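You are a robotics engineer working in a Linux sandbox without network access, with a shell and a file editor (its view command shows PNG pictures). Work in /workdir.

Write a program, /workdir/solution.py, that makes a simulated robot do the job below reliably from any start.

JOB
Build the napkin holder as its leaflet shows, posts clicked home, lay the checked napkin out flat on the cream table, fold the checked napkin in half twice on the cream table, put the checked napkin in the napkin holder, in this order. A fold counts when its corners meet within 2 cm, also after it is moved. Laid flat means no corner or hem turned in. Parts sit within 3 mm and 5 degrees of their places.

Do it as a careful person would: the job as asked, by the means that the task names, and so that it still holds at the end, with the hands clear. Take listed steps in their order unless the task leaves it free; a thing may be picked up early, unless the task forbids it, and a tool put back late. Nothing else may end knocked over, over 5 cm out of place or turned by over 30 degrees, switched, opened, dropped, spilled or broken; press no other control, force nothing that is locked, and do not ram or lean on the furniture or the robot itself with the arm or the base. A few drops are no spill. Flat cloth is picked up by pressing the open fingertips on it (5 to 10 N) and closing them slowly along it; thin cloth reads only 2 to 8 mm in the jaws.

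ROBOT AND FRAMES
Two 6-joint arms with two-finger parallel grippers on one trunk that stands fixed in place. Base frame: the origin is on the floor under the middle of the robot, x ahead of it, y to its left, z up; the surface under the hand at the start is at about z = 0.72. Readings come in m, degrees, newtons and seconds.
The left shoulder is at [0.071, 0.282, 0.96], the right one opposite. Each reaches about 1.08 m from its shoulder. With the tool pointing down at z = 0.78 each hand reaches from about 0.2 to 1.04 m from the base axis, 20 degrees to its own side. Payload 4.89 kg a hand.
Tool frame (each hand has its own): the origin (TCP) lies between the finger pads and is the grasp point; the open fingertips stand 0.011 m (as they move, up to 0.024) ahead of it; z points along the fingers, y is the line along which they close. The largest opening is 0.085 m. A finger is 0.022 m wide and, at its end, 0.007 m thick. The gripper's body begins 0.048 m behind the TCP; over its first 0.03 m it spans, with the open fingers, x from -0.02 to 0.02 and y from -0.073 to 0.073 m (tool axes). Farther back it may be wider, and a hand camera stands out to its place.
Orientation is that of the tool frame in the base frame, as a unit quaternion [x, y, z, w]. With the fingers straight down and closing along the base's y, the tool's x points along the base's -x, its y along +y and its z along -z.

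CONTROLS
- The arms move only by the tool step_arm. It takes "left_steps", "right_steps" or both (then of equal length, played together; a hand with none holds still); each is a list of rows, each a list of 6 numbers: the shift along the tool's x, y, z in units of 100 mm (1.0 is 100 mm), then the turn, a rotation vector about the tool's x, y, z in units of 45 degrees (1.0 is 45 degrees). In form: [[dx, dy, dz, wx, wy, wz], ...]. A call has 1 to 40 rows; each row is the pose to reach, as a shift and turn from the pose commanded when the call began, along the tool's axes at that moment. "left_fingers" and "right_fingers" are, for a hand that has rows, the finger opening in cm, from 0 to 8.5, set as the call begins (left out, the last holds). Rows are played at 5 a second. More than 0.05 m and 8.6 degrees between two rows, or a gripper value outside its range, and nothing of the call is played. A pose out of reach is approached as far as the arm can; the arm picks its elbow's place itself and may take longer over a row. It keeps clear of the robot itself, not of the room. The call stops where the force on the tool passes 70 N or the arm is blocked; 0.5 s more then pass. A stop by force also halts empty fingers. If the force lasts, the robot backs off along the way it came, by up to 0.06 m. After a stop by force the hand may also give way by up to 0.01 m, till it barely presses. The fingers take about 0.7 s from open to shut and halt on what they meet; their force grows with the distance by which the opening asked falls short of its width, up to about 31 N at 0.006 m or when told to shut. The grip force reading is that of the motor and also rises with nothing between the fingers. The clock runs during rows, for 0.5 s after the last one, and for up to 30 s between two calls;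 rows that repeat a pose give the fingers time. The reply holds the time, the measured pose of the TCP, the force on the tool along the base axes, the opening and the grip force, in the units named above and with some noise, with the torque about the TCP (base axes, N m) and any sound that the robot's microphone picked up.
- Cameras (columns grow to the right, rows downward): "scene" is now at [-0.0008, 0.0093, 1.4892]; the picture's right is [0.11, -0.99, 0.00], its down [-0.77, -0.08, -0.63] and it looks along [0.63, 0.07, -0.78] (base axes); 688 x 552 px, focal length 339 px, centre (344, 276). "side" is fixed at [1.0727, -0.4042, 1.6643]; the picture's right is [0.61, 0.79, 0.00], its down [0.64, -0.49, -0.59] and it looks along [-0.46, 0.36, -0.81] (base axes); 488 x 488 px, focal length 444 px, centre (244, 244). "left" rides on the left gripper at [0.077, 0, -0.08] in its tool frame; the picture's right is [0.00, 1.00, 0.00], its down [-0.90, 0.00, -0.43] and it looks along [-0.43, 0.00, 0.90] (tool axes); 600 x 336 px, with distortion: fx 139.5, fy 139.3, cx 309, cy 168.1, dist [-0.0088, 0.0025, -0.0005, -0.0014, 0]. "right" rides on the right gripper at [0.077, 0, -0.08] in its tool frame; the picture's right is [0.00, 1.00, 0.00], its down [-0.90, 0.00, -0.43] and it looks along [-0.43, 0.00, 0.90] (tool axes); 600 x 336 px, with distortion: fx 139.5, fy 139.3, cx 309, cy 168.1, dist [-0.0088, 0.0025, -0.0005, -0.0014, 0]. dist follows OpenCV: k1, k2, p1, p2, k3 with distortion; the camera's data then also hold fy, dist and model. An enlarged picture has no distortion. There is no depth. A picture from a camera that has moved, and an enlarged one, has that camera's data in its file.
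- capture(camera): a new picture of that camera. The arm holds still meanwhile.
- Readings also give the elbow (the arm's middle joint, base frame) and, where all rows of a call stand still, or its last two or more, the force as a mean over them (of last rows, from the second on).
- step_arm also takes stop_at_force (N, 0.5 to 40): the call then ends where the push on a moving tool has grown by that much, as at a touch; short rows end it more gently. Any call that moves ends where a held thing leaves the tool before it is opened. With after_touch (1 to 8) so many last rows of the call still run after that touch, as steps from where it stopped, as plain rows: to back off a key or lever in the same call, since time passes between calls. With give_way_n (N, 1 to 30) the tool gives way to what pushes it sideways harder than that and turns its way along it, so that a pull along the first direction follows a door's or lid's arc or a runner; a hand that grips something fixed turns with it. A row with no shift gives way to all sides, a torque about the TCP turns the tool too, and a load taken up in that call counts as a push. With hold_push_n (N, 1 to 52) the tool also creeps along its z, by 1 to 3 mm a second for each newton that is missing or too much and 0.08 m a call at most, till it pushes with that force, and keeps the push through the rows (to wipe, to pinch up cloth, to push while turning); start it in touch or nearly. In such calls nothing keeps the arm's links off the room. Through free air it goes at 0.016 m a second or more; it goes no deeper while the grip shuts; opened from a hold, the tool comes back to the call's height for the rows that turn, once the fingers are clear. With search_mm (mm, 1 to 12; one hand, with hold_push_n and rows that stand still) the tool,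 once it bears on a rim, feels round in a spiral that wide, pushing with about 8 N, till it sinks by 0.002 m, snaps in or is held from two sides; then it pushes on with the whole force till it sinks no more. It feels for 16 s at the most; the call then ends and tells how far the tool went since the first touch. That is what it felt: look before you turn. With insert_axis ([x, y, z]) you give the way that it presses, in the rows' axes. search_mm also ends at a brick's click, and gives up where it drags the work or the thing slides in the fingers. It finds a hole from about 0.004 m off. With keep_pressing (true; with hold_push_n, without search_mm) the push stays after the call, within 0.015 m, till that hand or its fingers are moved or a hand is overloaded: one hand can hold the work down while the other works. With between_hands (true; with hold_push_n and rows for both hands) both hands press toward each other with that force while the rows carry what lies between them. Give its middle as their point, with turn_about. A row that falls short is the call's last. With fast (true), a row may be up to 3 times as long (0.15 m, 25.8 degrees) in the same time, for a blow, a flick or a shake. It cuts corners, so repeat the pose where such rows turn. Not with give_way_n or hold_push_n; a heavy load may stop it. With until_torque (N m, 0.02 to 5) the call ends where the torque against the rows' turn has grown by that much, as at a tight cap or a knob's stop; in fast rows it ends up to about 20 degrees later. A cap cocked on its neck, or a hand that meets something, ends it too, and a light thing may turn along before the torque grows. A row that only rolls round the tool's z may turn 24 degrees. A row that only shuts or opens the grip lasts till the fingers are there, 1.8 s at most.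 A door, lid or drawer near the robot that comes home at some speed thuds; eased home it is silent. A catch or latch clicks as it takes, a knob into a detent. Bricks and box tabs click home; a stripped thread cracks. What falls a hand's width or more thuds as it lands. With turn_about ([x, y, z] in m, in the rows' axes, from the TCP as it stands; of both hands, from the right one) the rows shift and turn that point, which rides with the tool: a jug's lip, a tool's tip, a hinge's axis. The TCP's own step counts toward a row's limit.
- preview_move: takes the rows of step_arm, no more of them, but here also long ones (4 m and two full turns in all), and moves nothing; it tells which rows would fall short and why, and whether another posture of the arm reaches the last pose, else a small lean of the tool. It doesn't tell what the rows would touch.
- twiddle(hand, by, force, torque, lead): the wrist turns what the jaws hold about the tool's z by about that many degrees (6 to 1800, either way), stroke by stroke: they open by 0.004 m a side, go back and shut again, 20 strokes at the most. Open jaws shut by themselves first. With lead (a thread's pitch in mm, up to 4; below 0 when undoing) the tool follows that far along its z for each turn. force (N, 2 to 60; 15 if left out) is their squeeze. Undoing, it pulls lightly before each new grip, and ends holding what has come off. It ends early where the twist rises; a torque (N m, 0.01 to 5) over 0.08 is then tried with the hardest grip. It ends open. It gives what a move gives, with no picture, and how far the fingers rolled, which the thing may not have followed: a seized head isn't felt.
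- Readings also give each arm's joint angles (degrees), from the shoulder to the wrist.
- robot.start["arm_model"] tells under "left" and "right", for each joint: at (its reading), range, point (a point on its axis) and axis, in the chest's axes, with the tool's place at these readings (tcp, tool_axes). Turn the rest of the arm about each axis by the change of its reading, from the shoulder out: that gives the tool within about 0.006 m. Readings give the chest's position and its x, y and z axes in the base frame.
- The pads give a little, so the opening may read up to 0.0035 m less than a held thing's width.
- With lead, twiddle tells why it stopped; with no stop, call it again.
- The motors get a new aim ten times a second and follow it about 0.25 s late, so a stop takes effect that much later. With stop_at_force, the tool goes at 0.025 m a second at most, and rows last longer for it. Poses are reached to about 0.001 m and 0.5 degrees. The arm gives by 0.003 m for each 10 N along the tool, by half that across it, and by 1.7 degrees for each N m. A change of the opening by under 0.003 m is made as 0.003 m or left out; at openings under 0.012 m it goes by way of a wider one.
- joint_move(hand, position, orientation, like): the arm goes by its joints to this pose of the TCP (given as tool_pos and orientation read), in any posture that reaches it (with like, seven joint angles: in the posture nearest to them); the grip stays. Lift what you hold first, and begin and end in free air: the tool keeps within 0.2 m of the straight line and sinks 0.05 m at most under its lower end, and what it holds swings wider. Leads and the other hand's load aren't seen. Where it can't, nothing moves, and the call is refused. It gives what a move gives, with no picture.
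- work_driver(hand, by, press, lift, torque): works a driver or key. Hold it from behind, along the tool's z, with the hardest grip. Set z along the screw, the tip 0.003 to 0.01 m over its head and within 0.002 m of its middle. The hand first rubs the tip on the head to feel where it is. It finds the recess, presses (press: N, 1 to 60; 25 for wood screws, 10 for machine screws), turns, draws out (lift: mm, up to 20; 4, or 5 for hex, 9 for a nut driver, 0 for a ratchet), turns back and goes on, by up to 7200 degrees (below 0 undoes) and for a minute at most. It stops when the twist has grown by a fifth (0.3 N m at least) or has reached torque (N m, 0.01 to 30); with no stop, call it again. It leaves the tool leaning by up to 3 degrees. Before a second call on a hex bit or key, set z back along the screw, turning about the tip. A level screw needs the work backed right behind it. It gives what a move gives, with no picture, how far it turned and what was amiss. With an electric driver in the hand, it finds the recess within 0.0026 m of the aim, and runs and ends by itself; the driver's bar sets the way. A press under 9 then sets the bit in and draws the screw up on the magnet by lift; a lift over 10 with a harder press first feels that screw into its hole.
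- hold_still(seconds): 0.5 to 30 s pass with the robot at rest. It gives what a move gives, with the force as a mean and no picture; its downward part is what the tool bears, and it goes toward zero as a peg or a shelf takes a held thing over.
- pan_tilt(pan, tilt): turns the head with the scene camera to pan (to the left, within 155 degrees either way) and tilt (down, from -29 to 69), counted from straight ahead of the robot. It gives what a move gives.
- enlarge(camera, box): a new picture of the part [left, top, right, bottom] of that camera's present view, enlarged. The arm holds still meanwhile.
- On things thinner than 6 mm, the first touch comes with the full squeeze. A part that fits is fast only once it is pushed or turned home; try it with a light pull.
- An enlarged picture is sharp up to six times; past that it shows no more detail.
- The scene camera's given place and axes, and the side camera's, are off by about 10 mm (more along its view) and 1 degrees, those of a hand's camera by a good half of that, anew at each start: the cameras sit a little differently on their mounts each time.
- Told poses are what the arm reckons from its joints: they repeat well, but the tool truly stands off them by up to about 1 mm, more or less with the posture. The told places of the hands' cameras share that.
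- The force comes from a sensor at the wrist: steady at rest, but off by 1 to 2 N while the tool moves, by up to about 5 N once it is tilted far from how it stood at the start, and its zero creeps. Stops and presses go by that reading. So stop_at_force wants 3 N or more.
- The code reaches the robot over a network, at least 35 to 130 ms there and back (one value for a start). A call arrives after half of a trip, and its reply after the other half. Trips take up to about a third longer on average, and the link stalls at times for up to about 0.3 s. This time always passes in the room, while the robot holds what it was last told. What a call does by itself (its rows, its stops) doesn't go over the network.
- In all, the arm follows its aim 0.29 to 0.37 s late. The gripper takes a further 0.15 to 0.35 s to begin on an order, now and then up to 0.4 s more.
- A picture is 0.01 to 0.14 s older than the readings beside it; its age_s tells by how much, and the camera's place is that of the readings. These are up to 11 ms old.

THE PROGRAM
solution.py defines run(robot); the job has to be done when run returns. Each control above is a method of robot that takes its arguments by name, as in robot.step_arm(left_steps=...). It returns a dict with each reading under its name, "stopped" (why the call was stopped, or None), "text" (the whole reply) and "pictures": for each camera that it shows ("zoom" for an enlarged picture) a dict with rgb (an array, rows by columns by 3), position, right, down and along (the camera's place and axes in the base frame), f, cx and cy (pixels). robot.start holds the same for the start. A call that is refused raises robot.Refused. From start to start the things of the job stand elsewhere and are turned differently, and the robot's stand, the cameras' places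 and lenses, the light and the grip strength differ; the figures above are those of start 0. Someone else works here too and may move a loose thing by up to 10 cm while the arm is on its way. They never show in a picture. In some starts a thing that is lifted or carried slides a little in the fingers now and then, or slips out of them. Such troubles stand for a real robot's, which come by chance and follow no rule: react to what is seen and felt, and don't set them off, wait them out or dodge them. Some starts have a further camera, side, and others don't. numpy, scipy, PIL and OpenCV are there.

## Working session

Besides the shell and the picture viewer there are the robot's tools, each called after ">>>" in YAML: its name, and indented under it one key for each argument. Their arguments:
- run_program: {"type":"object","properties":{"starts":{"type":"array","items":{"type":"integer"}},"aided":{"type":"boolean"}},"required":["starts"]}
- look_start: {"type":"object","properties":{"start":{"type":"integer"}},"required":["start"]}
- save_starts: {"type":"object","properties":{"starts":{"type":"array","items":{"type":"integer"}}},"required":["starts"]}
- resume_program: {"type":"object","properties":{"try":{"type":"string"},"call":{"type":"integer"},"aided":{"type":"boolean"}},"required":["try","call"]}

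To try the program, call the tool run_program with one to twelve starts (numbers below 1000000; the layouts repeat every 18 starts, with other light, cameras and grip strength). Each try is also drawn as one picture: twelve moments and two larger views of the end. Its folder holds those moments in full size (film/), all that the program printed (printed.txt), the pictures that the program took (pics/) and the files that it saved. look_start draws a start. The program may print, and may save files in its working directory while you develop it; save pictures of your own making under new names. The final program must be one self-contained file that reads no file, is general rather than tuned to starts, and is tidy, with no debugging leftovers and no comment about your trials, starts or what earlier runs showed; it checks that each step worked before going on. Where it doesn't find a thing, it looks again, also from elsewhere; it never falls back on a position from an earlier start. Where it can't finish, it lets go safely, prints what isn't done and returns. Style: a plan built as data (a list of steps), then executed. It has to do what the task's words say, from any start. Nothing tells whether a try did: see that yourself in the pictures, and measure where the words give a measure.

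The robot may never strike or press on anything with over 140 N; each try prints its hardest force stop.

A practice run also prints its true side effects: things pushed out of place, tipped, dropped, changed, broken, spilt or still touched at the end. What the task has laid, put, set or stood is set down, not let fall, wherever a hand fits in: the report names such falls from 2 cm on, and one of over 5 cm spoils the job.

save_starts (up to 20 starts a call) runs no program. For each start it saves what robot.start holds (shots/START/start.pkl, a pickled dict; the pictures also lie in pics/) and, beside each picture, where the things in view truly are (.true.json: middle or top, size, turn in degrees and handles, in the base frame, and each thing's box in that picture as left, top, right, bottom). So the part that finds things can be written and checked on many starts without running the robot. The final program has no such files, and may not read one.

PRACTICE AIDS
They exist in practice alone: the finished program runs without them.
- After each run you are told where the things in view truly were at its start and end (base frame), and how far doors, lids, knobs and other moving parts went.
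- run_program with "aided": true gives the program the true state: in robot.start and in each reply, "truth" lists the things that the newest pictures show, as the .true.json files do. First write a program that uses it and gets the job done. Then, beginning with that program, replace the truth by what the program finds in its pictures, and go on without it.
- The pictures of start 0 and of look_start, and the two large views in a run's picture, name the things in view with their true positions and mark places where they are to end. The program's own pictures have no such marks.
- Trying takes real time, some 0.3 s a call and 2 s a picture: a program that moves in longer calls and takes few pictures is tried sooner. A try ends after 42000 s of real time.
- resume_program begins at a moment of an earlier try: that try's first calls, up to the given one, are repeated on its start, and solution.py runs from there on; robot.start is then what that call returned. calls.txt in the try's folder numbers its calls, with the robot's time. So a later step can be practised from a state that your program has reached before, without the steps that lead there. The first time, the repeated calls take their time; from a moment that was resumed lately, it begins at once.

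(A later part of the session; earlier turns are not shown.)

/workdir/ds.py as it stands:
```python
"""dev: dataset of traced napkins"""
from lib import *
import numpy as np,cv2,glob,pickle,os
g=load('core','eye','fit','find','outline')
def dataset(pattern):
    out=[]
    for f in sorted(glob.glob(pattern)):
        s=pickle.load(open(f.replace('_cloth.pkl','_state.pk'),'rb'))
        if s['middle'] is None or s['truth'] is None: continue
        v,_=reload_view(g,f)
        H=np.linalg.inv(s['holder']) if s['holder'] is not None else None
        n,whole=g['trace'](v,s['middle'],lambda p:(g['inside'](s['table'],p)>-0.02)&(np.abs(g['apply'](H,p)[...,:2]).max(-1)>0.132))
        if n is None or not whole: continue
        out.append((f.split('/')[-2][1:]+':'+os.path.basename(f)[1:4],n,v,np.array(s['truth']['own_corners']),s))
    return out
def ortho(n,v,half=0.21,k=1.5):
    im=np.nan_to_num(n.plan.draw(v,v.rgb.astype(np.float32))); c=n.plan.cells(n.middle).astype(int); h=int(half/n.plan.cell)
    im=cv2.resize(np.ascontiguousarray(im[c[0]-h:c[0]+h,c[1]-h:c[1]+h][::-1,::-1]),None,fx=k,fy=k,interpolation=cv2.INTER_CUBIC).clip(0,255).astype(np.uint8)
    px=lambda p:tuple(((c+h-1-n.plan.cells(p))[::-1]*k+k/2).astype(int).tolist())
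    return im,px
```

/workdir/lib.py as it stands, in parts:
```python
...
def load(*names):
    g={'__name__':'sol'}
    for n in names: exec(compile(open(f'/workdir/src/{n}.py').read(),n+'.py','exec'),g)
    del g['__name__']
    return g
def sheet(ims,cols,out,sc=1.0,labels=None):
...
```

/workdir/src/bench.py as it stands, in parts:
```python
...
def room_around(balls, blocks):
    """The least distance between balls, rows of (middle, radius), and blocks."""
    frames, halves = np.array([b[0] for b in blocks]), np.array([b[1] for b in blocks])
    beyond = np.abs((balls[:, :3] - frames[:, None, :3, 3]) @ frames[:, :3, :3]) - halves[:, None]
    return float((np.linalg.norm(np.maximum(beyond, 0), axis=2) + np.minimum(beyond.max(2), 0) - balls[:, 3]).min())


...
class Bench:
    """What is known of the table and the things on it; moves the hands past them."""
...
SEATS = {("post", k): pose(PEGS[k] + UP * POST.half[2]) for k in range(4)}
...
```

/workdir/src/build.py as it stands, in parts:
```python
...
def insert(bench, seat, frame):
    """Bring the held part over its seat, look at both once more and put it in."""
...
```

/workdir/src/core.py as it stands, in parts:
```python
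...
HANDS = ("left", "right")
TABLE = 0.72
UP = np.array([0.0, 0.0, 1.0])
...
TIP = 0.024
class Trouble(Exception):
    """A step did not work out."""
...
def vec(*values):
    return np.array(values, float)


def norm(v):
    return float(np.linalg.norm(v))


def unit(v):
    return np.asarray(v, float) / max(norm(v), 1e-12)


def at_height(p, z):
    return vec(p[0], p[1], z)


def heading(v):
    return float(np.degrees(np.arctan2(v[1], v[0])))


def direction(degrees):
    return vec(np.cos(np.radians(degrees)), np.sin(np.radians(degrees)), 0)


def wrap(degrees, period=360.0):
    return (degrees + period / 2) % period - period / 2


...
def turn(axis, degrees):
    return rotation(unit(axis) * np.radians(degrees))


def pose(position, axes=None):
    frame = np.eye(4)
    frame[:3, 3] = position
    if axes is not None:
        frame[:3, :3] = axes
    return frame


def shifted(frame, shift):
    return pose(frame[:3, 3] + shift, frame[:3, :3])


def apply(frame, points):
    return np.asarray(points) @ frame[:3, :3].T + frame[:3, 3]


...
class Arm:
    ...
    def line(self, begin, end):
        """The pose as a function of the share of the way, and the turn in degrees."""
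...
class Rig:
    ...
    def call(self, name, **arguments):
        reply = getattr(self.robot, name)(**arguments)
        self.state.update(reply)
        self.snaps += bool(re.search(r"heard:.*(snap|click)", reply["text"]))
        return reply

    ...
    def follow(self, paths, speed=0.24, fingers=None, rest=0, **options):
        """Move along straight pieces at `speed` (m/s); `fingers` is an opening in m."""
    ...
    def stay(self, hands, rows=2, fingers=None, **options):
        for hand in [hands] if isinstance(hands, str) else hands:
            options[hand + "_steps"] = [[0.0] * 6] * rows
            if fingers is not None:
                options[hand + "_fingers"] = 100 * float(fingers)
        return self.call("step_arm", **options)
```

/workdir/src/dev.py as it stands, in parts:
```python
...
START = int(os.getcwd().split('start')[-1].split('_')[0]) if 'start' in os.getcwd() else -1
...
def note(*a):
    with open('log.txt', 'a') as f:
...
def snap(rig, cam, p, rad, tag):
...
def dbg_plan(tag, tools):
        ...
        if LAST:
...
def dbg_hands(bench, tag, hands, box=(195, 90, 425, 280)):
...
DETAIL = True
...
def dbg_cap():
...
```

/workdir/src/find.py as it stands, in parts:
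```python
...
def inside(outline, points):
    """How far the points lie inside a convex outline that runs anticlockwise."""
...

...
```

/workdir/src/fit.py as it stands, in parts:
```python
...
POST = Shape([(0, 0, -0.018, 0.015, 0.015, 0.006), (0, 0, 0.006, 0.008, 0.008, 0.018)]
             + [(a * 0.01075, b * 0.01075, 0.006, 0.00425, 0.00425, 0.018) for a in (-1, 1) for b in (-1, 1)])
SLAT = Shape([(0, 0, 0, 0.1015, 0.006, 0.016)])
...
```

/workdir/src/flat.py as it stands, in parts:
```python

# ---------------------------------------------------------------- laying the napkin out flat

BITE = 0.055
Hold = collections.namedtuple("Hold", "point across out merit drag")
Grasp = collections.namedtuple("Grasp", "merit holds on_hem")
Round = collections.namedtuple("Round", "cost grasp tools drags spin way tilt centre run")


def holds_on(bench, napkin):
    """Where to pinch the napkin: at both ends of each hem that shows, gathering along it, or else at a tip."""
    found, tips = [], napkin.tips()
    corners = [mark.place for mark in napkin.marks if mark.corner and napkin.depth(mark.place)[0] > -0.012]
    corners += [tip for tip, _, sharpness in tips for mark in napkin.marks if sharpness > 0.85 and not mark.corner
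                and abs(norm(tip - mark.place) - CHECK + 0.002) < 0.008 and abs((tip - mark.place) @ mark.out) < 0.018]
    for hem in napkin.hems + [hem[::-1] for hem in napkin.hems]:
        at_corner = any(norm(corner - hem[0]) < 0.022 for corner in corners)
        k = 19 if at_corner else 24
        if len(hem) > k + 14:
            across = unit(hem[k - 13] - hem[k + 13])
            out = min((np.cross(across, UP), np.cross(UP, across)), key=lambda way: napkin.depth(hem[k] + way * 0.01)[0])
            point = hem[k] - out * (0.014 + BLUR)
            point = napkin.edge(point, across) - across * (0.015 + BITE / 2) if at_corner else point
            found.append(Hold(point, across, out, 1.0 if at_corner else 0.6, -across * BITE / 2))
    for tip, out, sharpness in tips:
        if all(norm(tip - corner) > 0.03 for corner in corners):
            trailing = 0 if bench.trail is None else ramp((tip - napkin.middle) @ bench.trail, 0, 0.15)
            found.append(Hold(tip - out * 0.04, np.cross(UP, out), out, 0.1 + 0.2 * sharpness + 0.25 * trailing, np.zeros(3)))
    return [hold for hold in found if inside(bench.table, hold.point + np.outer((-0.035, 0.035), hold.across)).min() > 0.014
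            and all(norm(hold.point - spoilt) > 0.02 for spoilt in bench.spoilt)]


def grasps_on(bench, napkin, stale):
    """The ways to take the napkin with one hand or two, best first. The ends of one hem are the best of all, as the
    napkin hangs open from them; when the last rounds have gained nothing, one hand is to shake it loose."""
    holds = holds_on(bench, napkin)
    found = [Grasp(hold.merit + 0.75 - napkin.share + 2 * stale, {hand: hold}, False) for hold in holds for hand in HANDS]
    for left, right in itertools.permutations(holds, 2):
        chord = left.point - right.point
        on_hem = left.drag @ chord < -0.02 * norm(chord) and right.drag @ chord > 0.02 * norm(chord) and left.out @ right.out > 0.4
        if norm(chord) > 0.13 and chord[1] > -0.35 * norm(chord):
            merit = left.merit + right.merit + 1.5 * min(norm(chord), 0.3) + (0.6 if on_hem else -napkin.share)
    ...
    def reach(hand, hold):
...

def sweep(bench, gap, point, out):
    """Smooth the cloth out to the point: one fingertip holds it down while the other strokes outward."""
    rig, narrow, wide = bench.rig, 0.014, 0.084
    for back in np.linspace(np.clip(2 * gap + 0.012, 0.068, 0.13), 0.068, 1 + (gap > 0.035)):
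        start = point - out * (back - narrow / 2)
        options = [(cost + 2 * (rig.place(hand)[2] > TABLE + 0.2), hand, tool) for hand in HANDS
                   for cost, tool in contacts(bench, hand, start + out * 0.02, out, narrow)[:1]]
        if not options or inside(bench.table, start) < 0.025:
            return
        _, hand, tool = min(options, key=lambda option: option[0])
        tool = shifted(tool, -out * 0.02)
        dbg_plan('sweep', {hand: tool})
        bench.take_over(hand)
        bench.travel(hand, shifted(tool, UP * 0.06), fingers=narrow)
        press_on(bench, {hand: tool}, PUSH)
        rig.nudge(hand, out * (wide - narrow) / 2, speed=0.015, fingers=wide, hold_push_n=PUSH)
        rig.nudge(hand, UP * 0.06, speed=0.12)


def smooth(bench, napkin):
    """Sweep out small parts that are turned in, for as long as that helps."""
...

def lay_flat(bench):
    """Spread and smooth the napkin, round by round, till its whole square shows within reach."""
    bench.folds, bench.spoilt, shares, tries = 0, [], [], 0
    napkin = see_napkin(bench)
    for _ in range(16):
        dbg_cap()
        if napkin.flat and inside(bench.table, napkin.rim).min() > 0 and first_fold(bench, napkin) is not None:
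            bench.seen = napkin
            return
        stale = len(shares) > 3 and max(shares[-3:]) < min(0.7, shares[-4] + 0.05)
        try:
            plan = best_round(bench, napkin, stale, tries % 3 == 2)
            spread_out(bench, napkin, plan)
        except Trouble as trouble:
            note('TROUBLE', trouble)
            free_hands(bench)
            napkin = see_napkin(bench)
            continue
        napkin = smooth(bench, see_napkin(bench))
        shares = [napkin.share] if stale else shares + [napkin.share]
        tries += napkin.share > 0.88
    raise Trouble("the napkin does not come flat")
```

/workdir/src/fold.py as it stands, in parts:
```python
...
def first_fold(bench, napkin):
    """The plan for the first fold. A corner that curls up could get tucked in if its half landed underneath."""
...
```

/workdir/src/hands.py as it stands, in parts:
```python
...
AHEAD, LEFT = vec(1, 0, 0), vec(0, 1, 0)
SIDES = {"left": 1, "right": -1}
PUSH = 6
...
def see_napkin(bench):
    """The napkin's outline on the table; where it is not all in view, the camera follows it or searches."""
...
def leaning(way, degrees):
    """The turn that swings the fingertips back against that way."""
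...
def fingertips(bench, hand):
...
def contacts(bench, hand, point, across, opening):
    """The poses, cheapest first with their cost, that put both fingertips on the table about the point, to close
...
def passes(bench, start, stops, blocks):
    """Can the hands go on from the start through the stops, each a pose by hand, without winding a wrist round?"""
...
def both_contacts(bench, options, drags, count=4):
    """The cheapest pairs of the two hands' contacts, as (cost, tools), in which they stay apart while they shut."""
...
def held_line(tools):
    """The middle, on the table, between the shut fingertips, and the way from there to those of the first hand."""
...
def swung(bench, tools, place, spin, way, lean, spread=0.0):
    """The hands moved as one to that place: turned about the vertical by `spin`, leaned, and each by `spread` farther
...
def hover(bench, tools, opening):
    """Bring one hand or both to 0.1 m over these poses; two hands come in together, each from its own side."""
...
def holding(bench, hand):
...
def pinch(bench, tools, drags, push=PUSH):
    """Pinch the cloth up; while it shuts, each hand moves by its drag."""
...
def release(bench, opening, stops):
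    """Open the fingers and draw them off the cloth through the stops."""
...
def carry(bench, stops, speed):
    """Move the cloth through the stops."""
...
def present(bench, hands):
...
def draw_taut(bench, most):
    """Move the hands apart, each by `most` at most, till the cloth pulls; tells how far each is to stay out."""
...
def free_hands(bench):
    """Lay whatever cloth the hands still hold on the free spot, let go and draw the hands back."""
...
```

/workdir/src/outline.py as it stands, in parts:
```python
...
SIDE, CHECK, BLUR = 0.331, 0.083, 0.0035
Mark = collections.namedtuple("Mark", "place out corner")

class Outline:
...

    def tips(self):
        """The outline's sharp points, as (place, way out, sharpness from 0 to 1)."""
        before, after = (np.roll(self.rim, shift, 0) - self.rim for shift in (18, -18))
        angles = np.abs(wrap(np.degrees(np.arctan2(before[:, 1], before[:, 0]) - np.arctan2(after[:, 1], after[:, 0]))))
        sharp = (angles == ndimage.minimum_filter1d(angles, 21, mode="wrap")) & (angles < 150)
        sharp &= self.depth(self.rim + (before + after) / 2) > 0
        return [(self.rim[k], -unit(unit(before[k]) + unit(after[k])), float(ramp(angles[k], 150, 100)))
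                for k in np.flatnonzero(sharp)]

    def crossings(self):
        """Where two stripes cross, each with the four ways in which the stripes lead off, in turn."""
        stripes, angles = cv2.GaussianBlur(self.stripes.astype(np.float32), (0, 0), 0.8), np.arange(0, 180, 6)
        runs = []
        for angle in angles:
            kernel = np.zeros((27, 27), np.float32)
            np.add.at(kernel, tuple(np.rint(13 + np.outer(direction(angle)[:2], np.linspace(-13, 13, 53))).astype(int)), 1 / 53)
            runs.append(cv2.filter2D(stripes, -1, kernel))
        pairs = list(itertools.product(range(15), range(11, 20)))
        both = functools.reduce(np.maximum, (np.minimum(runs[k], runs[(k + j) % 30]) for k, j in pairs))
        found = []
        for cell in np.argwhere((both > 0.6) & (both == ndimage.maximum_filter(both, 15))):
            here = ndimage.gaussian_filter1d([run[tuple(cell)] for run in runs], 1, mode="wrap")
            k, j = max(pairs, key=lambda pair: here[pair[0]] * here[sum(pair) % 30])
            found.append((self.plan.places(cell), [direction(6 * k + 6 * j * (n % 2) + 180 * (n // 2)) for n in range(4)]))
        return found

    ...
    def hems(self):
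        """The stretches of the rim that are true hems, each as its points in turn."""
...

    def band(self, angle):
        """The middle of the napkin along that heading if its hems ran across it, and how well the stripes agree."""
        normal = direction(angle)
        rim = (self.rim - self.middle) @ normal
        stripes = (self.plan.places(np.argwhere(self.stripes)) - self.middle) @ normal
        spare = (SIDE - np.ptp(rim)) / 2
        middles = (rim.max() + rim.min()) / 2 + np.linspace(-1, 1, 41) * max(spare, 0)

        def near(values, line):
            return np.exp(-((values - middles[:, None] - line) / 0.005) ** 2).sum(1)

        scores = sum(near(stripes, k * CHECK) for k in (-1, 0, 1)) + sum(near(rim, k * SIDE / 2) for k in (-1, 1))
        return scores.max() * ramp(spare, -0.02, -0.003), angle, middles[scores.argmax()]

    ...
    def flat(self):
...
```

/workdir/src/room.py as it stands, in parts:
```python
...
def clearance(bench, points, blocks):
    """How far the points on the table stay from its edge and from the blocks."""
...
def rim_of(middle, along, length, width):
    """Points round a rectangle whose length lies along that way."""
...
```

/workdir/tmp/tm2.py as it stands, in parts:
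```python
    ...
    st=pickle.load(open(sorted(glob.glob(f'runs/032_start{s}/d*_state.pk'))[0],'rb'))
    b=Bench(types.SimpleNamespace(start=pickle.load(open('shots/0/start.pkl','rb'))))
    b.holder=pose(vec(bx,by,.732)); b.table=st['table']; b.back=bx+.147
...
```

View /workdir/tmp/out.png

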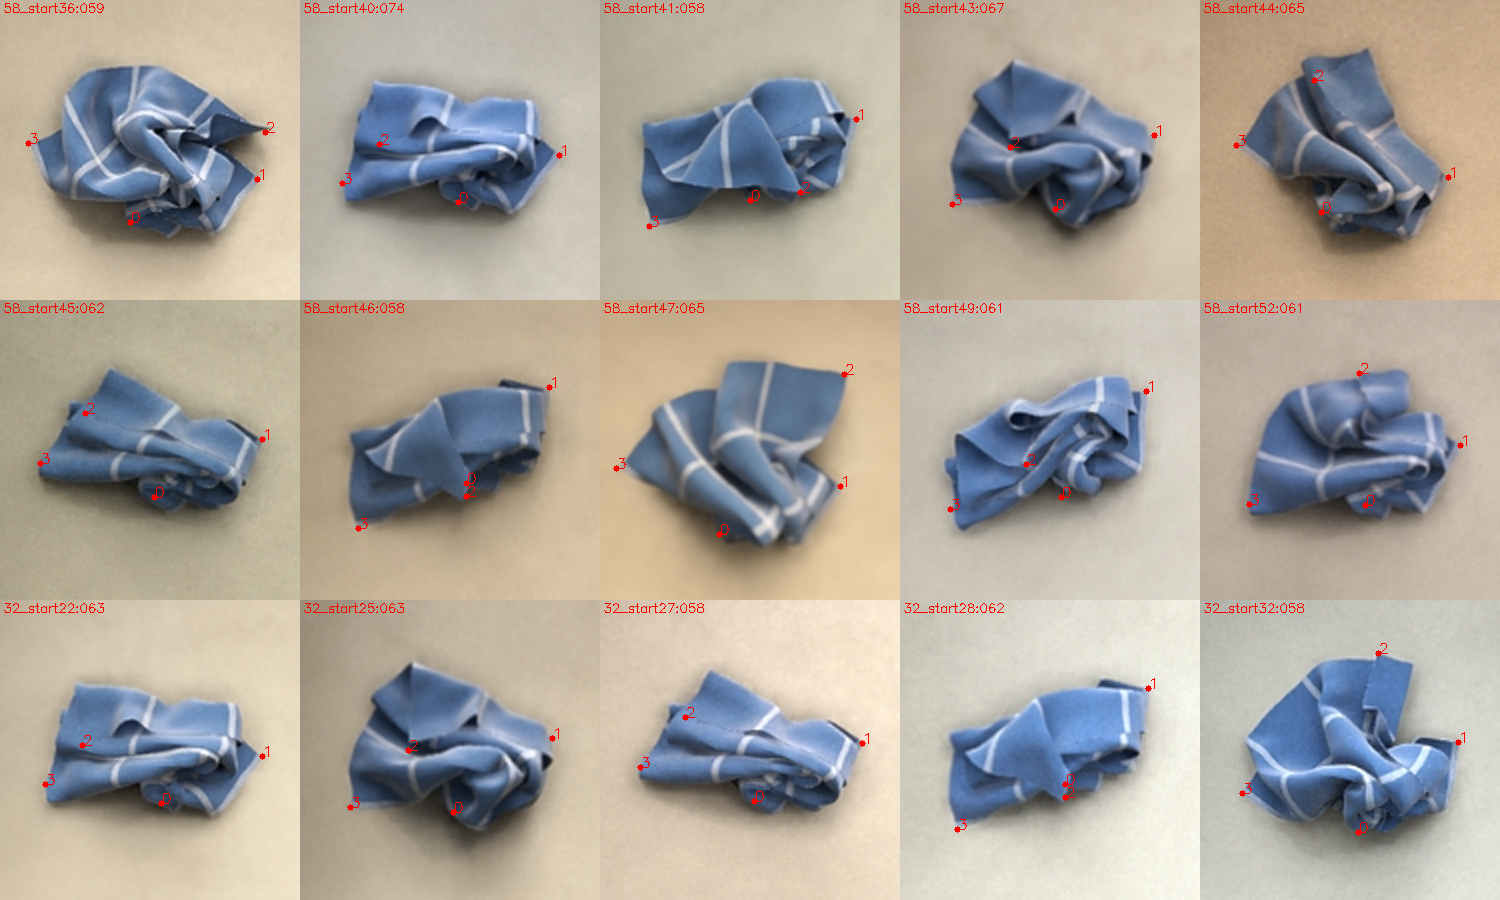

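```bash
cd /workdir && python3 - <<'E'
import re
o=open('src/outline.py').read()
a=o.index('    def crossings(self):'); b=o.index('    def band(self, angle):')
o=o[:a]+'''    def tip(self, way):
        """The outline's farthest point that way, the way in which it points and its angle."""
        place, cloth = self.rim[np.argmax(self.rim @ way)], self.plan.places(np.argwhere(self.mask))
        near = cloth[np.linalg.norm(cloth - place, axis=1) < 0.06]
        out = unit(place - near.mean(0))
        return Tip(place - out * BLUR, out, len(near) * self.plan.cell ** 2 / (np.pi * 0.06 ** 2) * 360)

'''+o[b:]
a=o.index('    def tips(self):'); b=o.index('    def tip(self, way):')
o=o[:a]+o[b:]
o=o.replace('Mark = collections.namedtuple("Mark", "place out corner")','Tip = collections.namedtuple("Tip", "place out angle")')
open('src/outline.py','w').write(o)

f=open('src/flat.py').read()
tail=f[f.index('def sweep(bench'):f.index('def lay_flat(bench)')]
new='''

# ---------------------------------------------------------------- laying the napkin out flat

BITE, SLANT, SQUARING = 0.05, 45, 1.0
Hold = collections.namedtuple("Hold", "point across drag")
Shape = collections.namedtuple("Shape", "drop span length width")
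CONE, TRIANGLE, SQUARE = Shape(0.42, 0, 0.45, 0.18), Shape(0.235, 0.42, 0.25, 0.46), Shape(0.3, 0.29, SIDE, SIDE)
Grasp = collections.namedtuple("Grasp", "cost shape holds front")
Round = collections.namedtuple("Round", "cost grasp tools spin way turned share centre run")


def beak_hold(tip):
    """A pinch that folds the tip along its middle."""
    return Hold(at_height(tip.place - tip.out * 0.028, TABLE), np.cross(UP, tip.out), np.zeros(3))


def corner_hold(tip, along, back):
    """A pinch that raises a ridge across the corner; only the outer finger moves while it shuts."""
    if tip.angle < 68:
        return beak_hold(tip)
    across = np.cos(np.radians(SLANT)) * along + np.sin(np.radians(SLANT)) * back
    return Hold(at_height(tip.place + (along + back) * 0.01 + across * BITE / 2, TABLE), across, across * BITE / 2)


def by_side(first, second):
    return dict(zip(HANDS, sorted((first, second), key=lambda hold: -hold.point[1])))


def hem_grasps(napkin):
    """The napkin hangs open from the two ends of a hem; what is turned in should hang at the bottom."""
    corners = napkin.corners
    tips = [napkin.tip(unit(corner - corners.mean(0))) for corner in corners]
    gaps = [norm(tip.place - corner) + 0.015 * (tip.angle < 68) for tip, corner in zip(tips, corners)]
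    for k in range(4):
        along, back = unit(corners[k - 1] - corners[k]), unit(corners[k - 3] - corners[k])
        if max(gaps[k], gaps[k - 1]) < 0.085 and np.ptp(napkin.rim @ back) > 0.24:
            holds = corner_hold(tips[k], along, back), corner_hold(tips[k - 1], -along, back)
            for order in (holds, holds[::-1]):
                if unit(order[0].point - order[1].point)[1] > -0.35:
                    yield Grasp(16 * (gaps[k] + gaps[k - 1]), SQUARE, dict(zip(HANDS, order)), -back)


def grasps_on(bench, napkin, stale):
    """The ways to take the napkin, best first. Hung from a tip it becomes a cone with a corner at each end, hung from
    these a triangle, whose sides are hems. When the last rounds have gained nothing, it all begins anew."""
    found = [] if napkin.share < 0.45 else list(hem_grasps(napkin))
    ways = [direction(angle) for angle in range(0, 360, 10)]
    longest = max(ways, key=lambda way: np.ptp(napkin.rim @ way))
    ends = [napkin.tip(way) for way in (longest, -longest)]
    chord = ends[0].place - ends[1].place
    if norm(chord) > 0.36:
        found += [Grasp(1.7 + 8 * max(0, 0.42 - norm(chord)), TRIANGLE, by_side(*map(beak_hold, ends)), unit(np.cross(UP, chord)) * sense)
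                  for sense in (1, -1)]
    knot = napkin.plan.places(np.argwhere(napkin.stripes).mean(0)) if napkin.stripes.any() else napkin.middle
    for tip in {tuple(tip.place.round(2)): tip for tip in map(napkin.tip, ways)}.values():
        free = norm(tip.place - knot) if bench.trail is None else (tip.place - napkin.middle) @ bench.trail
        cost = 3.6 - 4 * free + max(0, tip.angle - 85) / 60 - 4 * stale
        found += [Grasp(cost, CONE, {hand: beak_hold(tip)}, tip.out) for hand in HANDS]
    found = [grasp._replace(cost=grasp.cost + sum(0.7 * (norm(hold.point - place) < 0.02) for hold in grasp.holds.values() for place in bench.missed))
             for grasp in found if all(inside(bench.table, hold.point + np.outer((-0.03, 0.03), hold.across)).min() > 0.012
                                       for hold in grasp.holds.values())]
    return sorted(found, key=lambda grasp: grasp.cost)


def squared(tools, front, yawed, tilted):
    """The hands turned about their fingertips, by these shares, so that the pads lie in the plane of the hanging napkin
    and the fingers point into it."""
    turned, half = {}, held_line(tools)[1]
    for hand, tool in tools.items():
        angle = wrap(heading(front) - heading(tool[:3, 1]), 180)
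        axes = leaning(half * SIDES[hand], tilted * min(abs(angle), 45)) @ turn(UP, yawed * angle) @ tool[:3, :3]
        turned[hand] = pose(apply(tool, UP * TIP) - axes[:, 2] * TIP, axes)
    return turned


def course(bench, plan, tools, spread=0.0):
    """The stops that hang the napkin up and those that draw it onto the table, turned over or not."""
    shape, front = plan.grasp.shape, plan.grasp.front
    start, hang, top = held_line(tools)[0], plan.centre - plan.way * plan.run, max(0.33, shape.drop + 0.075)
    length = plan.run + shape.length / 2 - 0.035

    def stop(place, spun, yawed, tilted, spread):
        if len(tools) == 1:
            return swung(bench, tools, place, plan.spin * spun, turn(UP, plan.spin * spun) @ front, -60 * plan.share * tilted)
        return swung(bench, squared(tools, front, yawed, plan.share * tilted), place, plan.spin * spun, AHEAD, 0, spread)

    lifting = (stop(start + along * (hang - start) + UP * z * top, spun, share, share, -0.008 * share)
               for along, z, spun, share in ((0.02, 0.18, 0, 0.4), (0.1, 0.5, 0.1, 0.8), (0.35, 0.85, 0.4, 1), (0.7, 1, 0.75, 1), (1, 1, 1, 1)))
    laying = (stop(hang + plan.way * along * length + UP * z * shape.drop, 1, 2 - share if plan.turned else share, share, spread)
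              for along, z, share in ((0, 1.13, 1), (0.24, 0.93, 1), (0.52, 0.62, 1), (0.76, 0.35, 0.8), (0.94, 0.12, 0.3), (1, 0.03, 0)))
    return lifting, laying


def landings(bench, shape):
    """Where and which way that shape could be drawn onto the table, as (cost, way, centre, run)."""
    blocks = bench.blocks()[1:]
    for angle, x, y, drag in itertools.product(range(0, 360, 30), (0, -0.04, 0.04), (0, 0.07, 0.14), (0.09, 0.05, 0.01)):
        way, centre, run = direction(angle), bench.spot + vec(x, y, 0), shape.length / 2 + drag
        foot = rim_of(centre - way * run, way, 0, shape.width)
        if (clearance(bench, rim_of(centre, way, shape.length, shape.width), blocks) > 0.005
                and room_around(np.c_[foot + UP * 0.01, np.full(len(foot), 0.015)], blocks) > 0
                and (shape is not CONE or inside(bench.table, foot).min() > 0)):
            askew = abs(wrap(angle, 90)) / 300 if shape is SQUARE else abs(wrap(angle - 90 * (shape is CONE), 180)) / 100
            yield 1.2 * norm(centre - bench.spot) + 3 * (0.09 - drag) + askew, way, centre, run


def rounds_for(bench, grasp, places, turn_over):
    """All the rounds that begin with that grasp, feasible or not."""
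    options = [contacts(bench, hand, hold.point, hold.across, BITE) for hand, hold in grasp.holds.items()]
    if len(options) == 1:
        starts = [(cost, {hand: tool}) for hand in grasp.holds for cost, tool in options[0][:4]]
    else:
        starts = both_contacts(bench, options, [hold.drag for hold in grasp.holds.values()])
    sides = [(0, False)] + [(-0.6 if turn_over else 0.8, True)] * (grasp.shape is SQUARE)
    for (cost, tools), (more, turned), (effort, way, centre, run), share in itertools.product(starts, sides, places, (SQUARING, SQUARING / 2, 0)):
        spin = wrap(heading(way) - heading(grasp.front) + 180 * turned)
        if abs(spin) < (115 if len(tools) == 2 else 180):
            yield Round(grasp.cost + 0.1 * cost + more + effort + 0.25 * (SQUARING - share) + abs(spin) / 700,
                        grasp, tools, spin, way, turned, share, centre, run)


def best_round(bench, napkin, stale, turn_over):
    """The cheapest round that the arms can do."""
    blocks, best = bench.blocks(), None
    places = {shape: list(landings(bench, shape)) for shape in (CONE, TRIANGLE, SQUARE)}
    for grasp in grasps_on(bench, napkin, stale):
        limit = np.inf if best is None else best.cost
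        if grasp.cost - 0.6 * turn_over > limit:
            break
        for plan in sorted((plan for plan in rounds_for(bench, grasp, places[grasp.shape], turn_over) if plan.cost < limit),
                           key=lambda plan: plan.cost):
            tools = {hand: shifted(tool, grasp.holds[hand].drag) for hand, tool in plan.tools.items()}
            if passes(bench, tools, itertools.chain(*course(bench, plan, tools, 0.01)), blocks):
                best = plan
                break
    if best is None:
        raise Trouble("no hand reaches the napkin")
    return best


def iron_out(bench, hands, middle):
    """Open the pinches on the table, so that the fingers smooth the gathered cloth away from its middle."""
    rig, wide = bench.rig, 0.07
    rig.stay(hands, 5, hold_push_n=PUSH)
    shifts = {}
    for hand, tool in present(bench, hands).items():
        across = unit(at_height(tool[:3, 1], 0))
        shifts[hand] = across * np.clip(2 * across @ unit(fingertips(bench, hand) - middle), -1, 1) * (wide / 2 + 0.002)
    rig.follow({hand: [shifted(rig.tool(hand), shift)] for hand, shift in shifts.items()},
               speed=max(0.005, max(map(norm, shifts.values())) / 2), rest=2, fingers=wide, hold_push_n=PUSH)
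    rig.follow({hand: [shifted(rig.tool(hand), UP * z) for z in (0.015, 0.12)] for hand in hands}, speed=0.12)


def spread_out(bench, napkin, plan):
    """One round: pinch the napkin up, let it hang, taut if from two hands, and draw it onto the table."""
    hands, holds, shape = list(plan.tools), plan.grasp.holds, plan.grasp.shape
    dbg_plan('round', plan.tools)
    note('plan', {CONE: 'cone', TRIANGLE: 'tri', SQUARE: 'sq'}[shape], round(plan.cost, 2), round(plan.grasp.cost, 2), 'flip' * plan.turned, 'spin', round(plan.spin), 'way', round(heading(plan.way)), 'share', plan.share, 'run', round(plan.run - shape.length / 2, 2), plan.centre[:2])
    hover(bench, plan.tools, BITE)
    try:
        pinch(bench, plan.tools, {hand: hold.drag for hand, hold in holds.items()})
    except Trouble:
        bench.missed += [hold.point for hand, hold in holds.items() if not holding(bench, hand)]
        iron_out(bench, hands, napkin.middle)
        raise
    bench.missed, tools = [], present(bench, hands)
    carry(bench, list(course(bench, plan, tools)[0]), 0.2)
    spread = 0.0
    if len(hands) == 2:
        slack = max(0.01, shape.span / 2 - norm(held_line(tools)[1]))
        most = next((most for most in (slack, slack / 2) if passes(
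            bench, present(bench, hands), course(bench, plan, tools, most)[1], bench.blocks())), 0.01)
        spread = draw_taut(bench, most + 0.008) - 0.008
        dbg_hang(bench)
    bench.napkin, bench.trail = plan.centre, -plan.way
    carry(bench, list(course(bench, plan, tools, spread)[1]), 0.16)
    dbg_hands(bench, 'laid', hands if shape is SQUARE else [])
    if plan.turned:
        release(bench, 0.05, [{hand: shifted(bench.rig.tool(hand), UP * 0.12) for hand in hands}])
    else:
        iron_out(bench, hands, plan.centre)


'''+tail+'''def lay_flat(bench):
    """Spread and smooth the napkin, round by round, till its whole square shows within reach."""
    bench.folds, bench.missed, shares, tries = 0, [], [], 0
    napkin = see_napkin(bench)
    for _ in range(16):
        dbg_cap()
        if dbg_flat(napkin, tries) and inside(bench.table, napkin.rim).min() > 0 and first_fold(bench, napkin) is not None:
            bench.seen = napkin
            return
        stale = len(shares) > 4 and max(shares[-4:]) < min(0.75, shares[-5] + 0.05)
        try:
            spread_out(bench, napkin, best_round(bench, napkin, stale, tries % 3 == 2))
        except Trouble as trouble:
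            note('TROUBLE', trouble)
            free_hands(bench)
            napkin = see_napkin(bench)
            continue
        napkin = smooth(bench, see_napkin(bench))
        shares = [napkin.share] if stale else shares + [napkin.share]
        tries += napkin.share > 0.88
    raise Trouble("the napkin does not come flat")
'''
open('src/flat.py','w').write(new)
d=open('src/dev.py').read()
d+='''
def dbg_flat(napkin, tries):
    return napkin.flat
def dbg_hang(bench):
    if not DETAIL: return
    rig = bench.rig; p = (rig.place('left') + rig.place('right')) / 2 - UP * 0.17
    if 'side' in rig.robot.start['pictures']:
        c = rig.robot.start['pictures']['side']; d = p - c['position']; v = vec(d @ c['right'], d @ c['down'], d @ c['along'])
        r = c['f'] * 0.3 / v[2]; u, w = (np.clip(c[k] + c['f'] * v[i] / v[2], r, 488 - r) for i, k in enumerate(('cx', 'cy')))
        pic = rig.call('enlarge', camera='side', box=[int(u - r), int(w - r), int(u + r), int(w + r)])['pictures']['zoom']
        cv2.imwrite(f's{rig.n:03d}s_hang.jpg', pic['rgb'][:, :, ::-1])
    rig.call('pan_tilt', pan=float(heading(p)), tilt=float(np.clip(np.degrees(np.arctan2(1.49 - p[2], np.hypot(p[0], p[1]))), 0, 69))) if False else None
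    try: snap(rig, 'scene', p, 0.25, 'hang')
    except Exception as e: note('snap', e)
SLANT, SQUARING = [(45, 1.0), (25, 1.0), (90, 1.0), (45, 0.0)][VARIANT[START] if START in (VARIANT := {}) else START % 4]
'''
d=d.replace("SLANT, SQUARING = [(45, 1.0), (25, 1.0), (90, 1.0), (45, 0.0)][VARIANT[START] if START in (VARIANT := {}) else START % 4]","SLANT, SQUARING = [(45, 1.0), (25, 1.0), (90, 1.0), (45, 0.0)][START % 4]")
d=d.replace("    rig.call('pan_tilt', pan=float(heading(p)), tilt=float(np.clip(np.degrees(np.arctan2(1.49 - p[2], np.hypot(p[0], p[1]))), 0, 69))) if False else None\n","")
open('src/dev.py','w').write(d)
E
cat > tmp/tr.py <<'E'
"planner on recorded states"
import sys; sys.path.insert(0,'/workdir')
import ds,types,time,pickle,cv2
from ds import *
G=load('core','eye','fit','find','outline','bench','build','hands','room','flat'); ds.g.update(G); globals().update(G)
D=sum((dataset(p) for p in sys.argv[1:]),[]); ims=[];L=[]
for name,n,v,c,s in D:
    b=Bench(types.SimpleNamespace(start=pickle.load(open('shots/0/start.pkl','rb'))))
    b.table,b.holder,b.spot,b.trail=s['table'],s['holder'],s['spot'],s['trail']; b.back,b.back_end=s['back']; b.fitted={k:(POST if k[0]=='post' else SLAT) for k in SEATS}; b.missed=[]
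    im,px=ortho(n,v,half=.23,k=1.2); t=time.time()
    for p in c: cv2.circle(im,px(p),3,(255,0,0),-1)
    if n.share>.45: cv2.polylines(im,[np.array([px(p) for p in n.corners])],True,(0,160,0),1)
    try:
        p=best_round(b,n,False,False)
        for hand,h in p.grasp.holds.items(): cv2.line(im,px(h.point-h.across*.025),px(h.point+h.across*.025),(255,0,255) if hand=='left' else (0,255,0),3)
        txt=f"{p.grasp.shape.drop} {p.grasp.cost:.1f} {p.cost:.1f} sp{p.spin:.0f} w{heading(p.way):.0f} s{p.share} r{p.run-p.grasp.shape.length/2:.2f} {'F'*p.turned}"
    except Trouble: txt='none'
    cv2.putText(im,txt+f' {time.time()-t:.0f}s',(3,im.shape[0]-5),0,0.38,(0,0,0),1)
    ims.append(im);L.append(name[8:])
sheet(ims,7,'out',1,L)
E
R=runs/058_start; time python3 tmp/tr.py ${R}36/d059_cloth.pkl "${R}40/d07[48]_cloth.pkl" "${R}40/d08[1237]_cloth.pkl" ${R}41/d058_cloth.pkl "${R}43/d06[79]_cloth.pkl" ${R}43/d085_cloth.pkl ${R}44/d065_cloth.pkl "${R}44/d07[6-9]_cloth.pkl" ${R}44/d083_cloth.pkl ${R}45/d062_cloth.pkl ${R}45/d078_cloth.pkl "${R}46/d06[0-36]_cloth.pkl" ${R}47/d065_cloth.pkl ${R}49/d061_cloth.pkl ${R}49/d063_cloth.pkl ${R}49/d066_cloth.pkl
```

```text
Traceback (most recent call last):
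  File "/workdir/tmp/tr.py", line 6, in <module>
    D=sum((dataset(p) for p in sys.argv[1:]),[]); ims=[];L=[]
  File "/workdir/tmp/tr.py", line 6, in <genexpr>
    D=sum((dataset(p) for p in sys.argv[1:]),[]); ims=[];L=[]
           ~~~~~~~^^^
  File "/workdir/ds.py", line 10, in dataset
    v,_=reload_view(g,f)
        ~~~~~~~~~~~^^^^^
  File "/workdir/lib.py", line 29, in reload_view
    w.frame=v['frame']; w.fingers=[(g['Shape'](b),F) for b,F in v['fingers']]
                                    ~~~~~~~~~~^^^
TypeError: Shape.__new__() missing 3 required positional arguments: 'span', 'length', and 'width'

real	0m0.422s
user	0m0.573s
sys	0m0.039s
```

View /workdir/tmp/out.png

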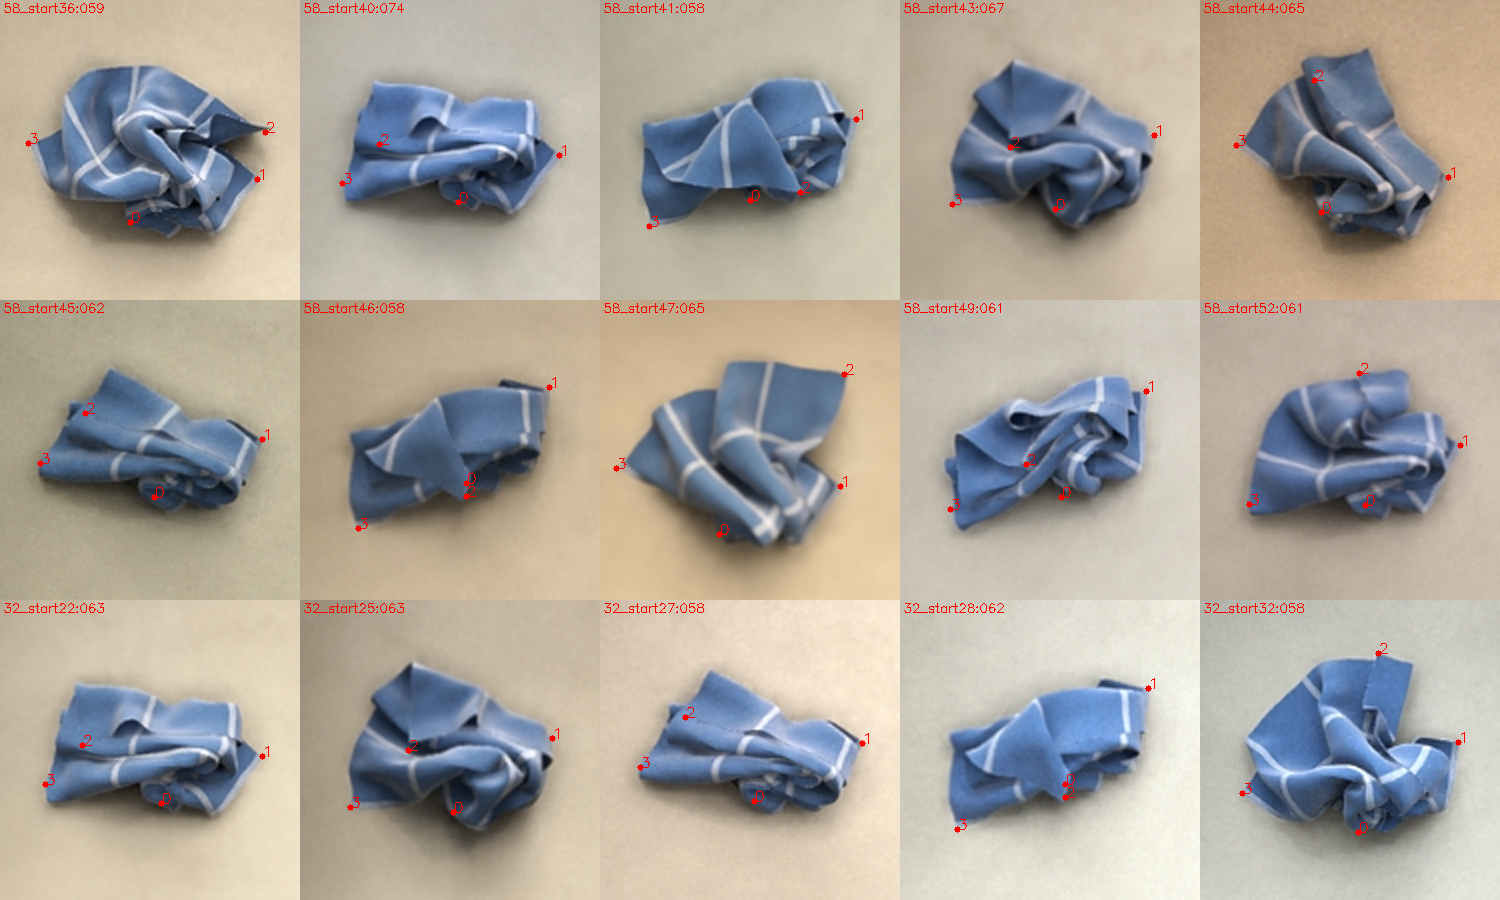

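```bash
cd /workdir && sed -i 's/^Shape = collections.namedtuple("Shape"/Drape = collections.namedtuple("Drape"/; s/Shape(0\./Drape(0./g' src/flat.py && R=runs/058_start; time python3 tmp/tr.py ${R}36/d059_cloth.pkl "${R}40/d07[48]_cloth.pkl" "${R}40/d08[1237]_cloth.pkl" ${R}41/d058_cloth.pkl "${R}43/d06[79]_cloth.pkl" ${R}43/d085_cloth.pkl ${R}44/d065_cloth.pkl "${R}44/d07[6-9]_cloth.pkl" ${R}44/d083_cloth.pkl ${R}45/d062_cloth.pkl ${R}45/d078_cloth.pkl "${R}46/d06[0-36]_cloth.pkl" ${R}47/d065_cloth.pkl ${R}49/d061_cloth.pkl ${R}49/d063_cloth.pkl ${R}49/d066_cloth.pkl
```

```text
real	0m19.784s
user	0m19.778s
sys	0m0.264s
```

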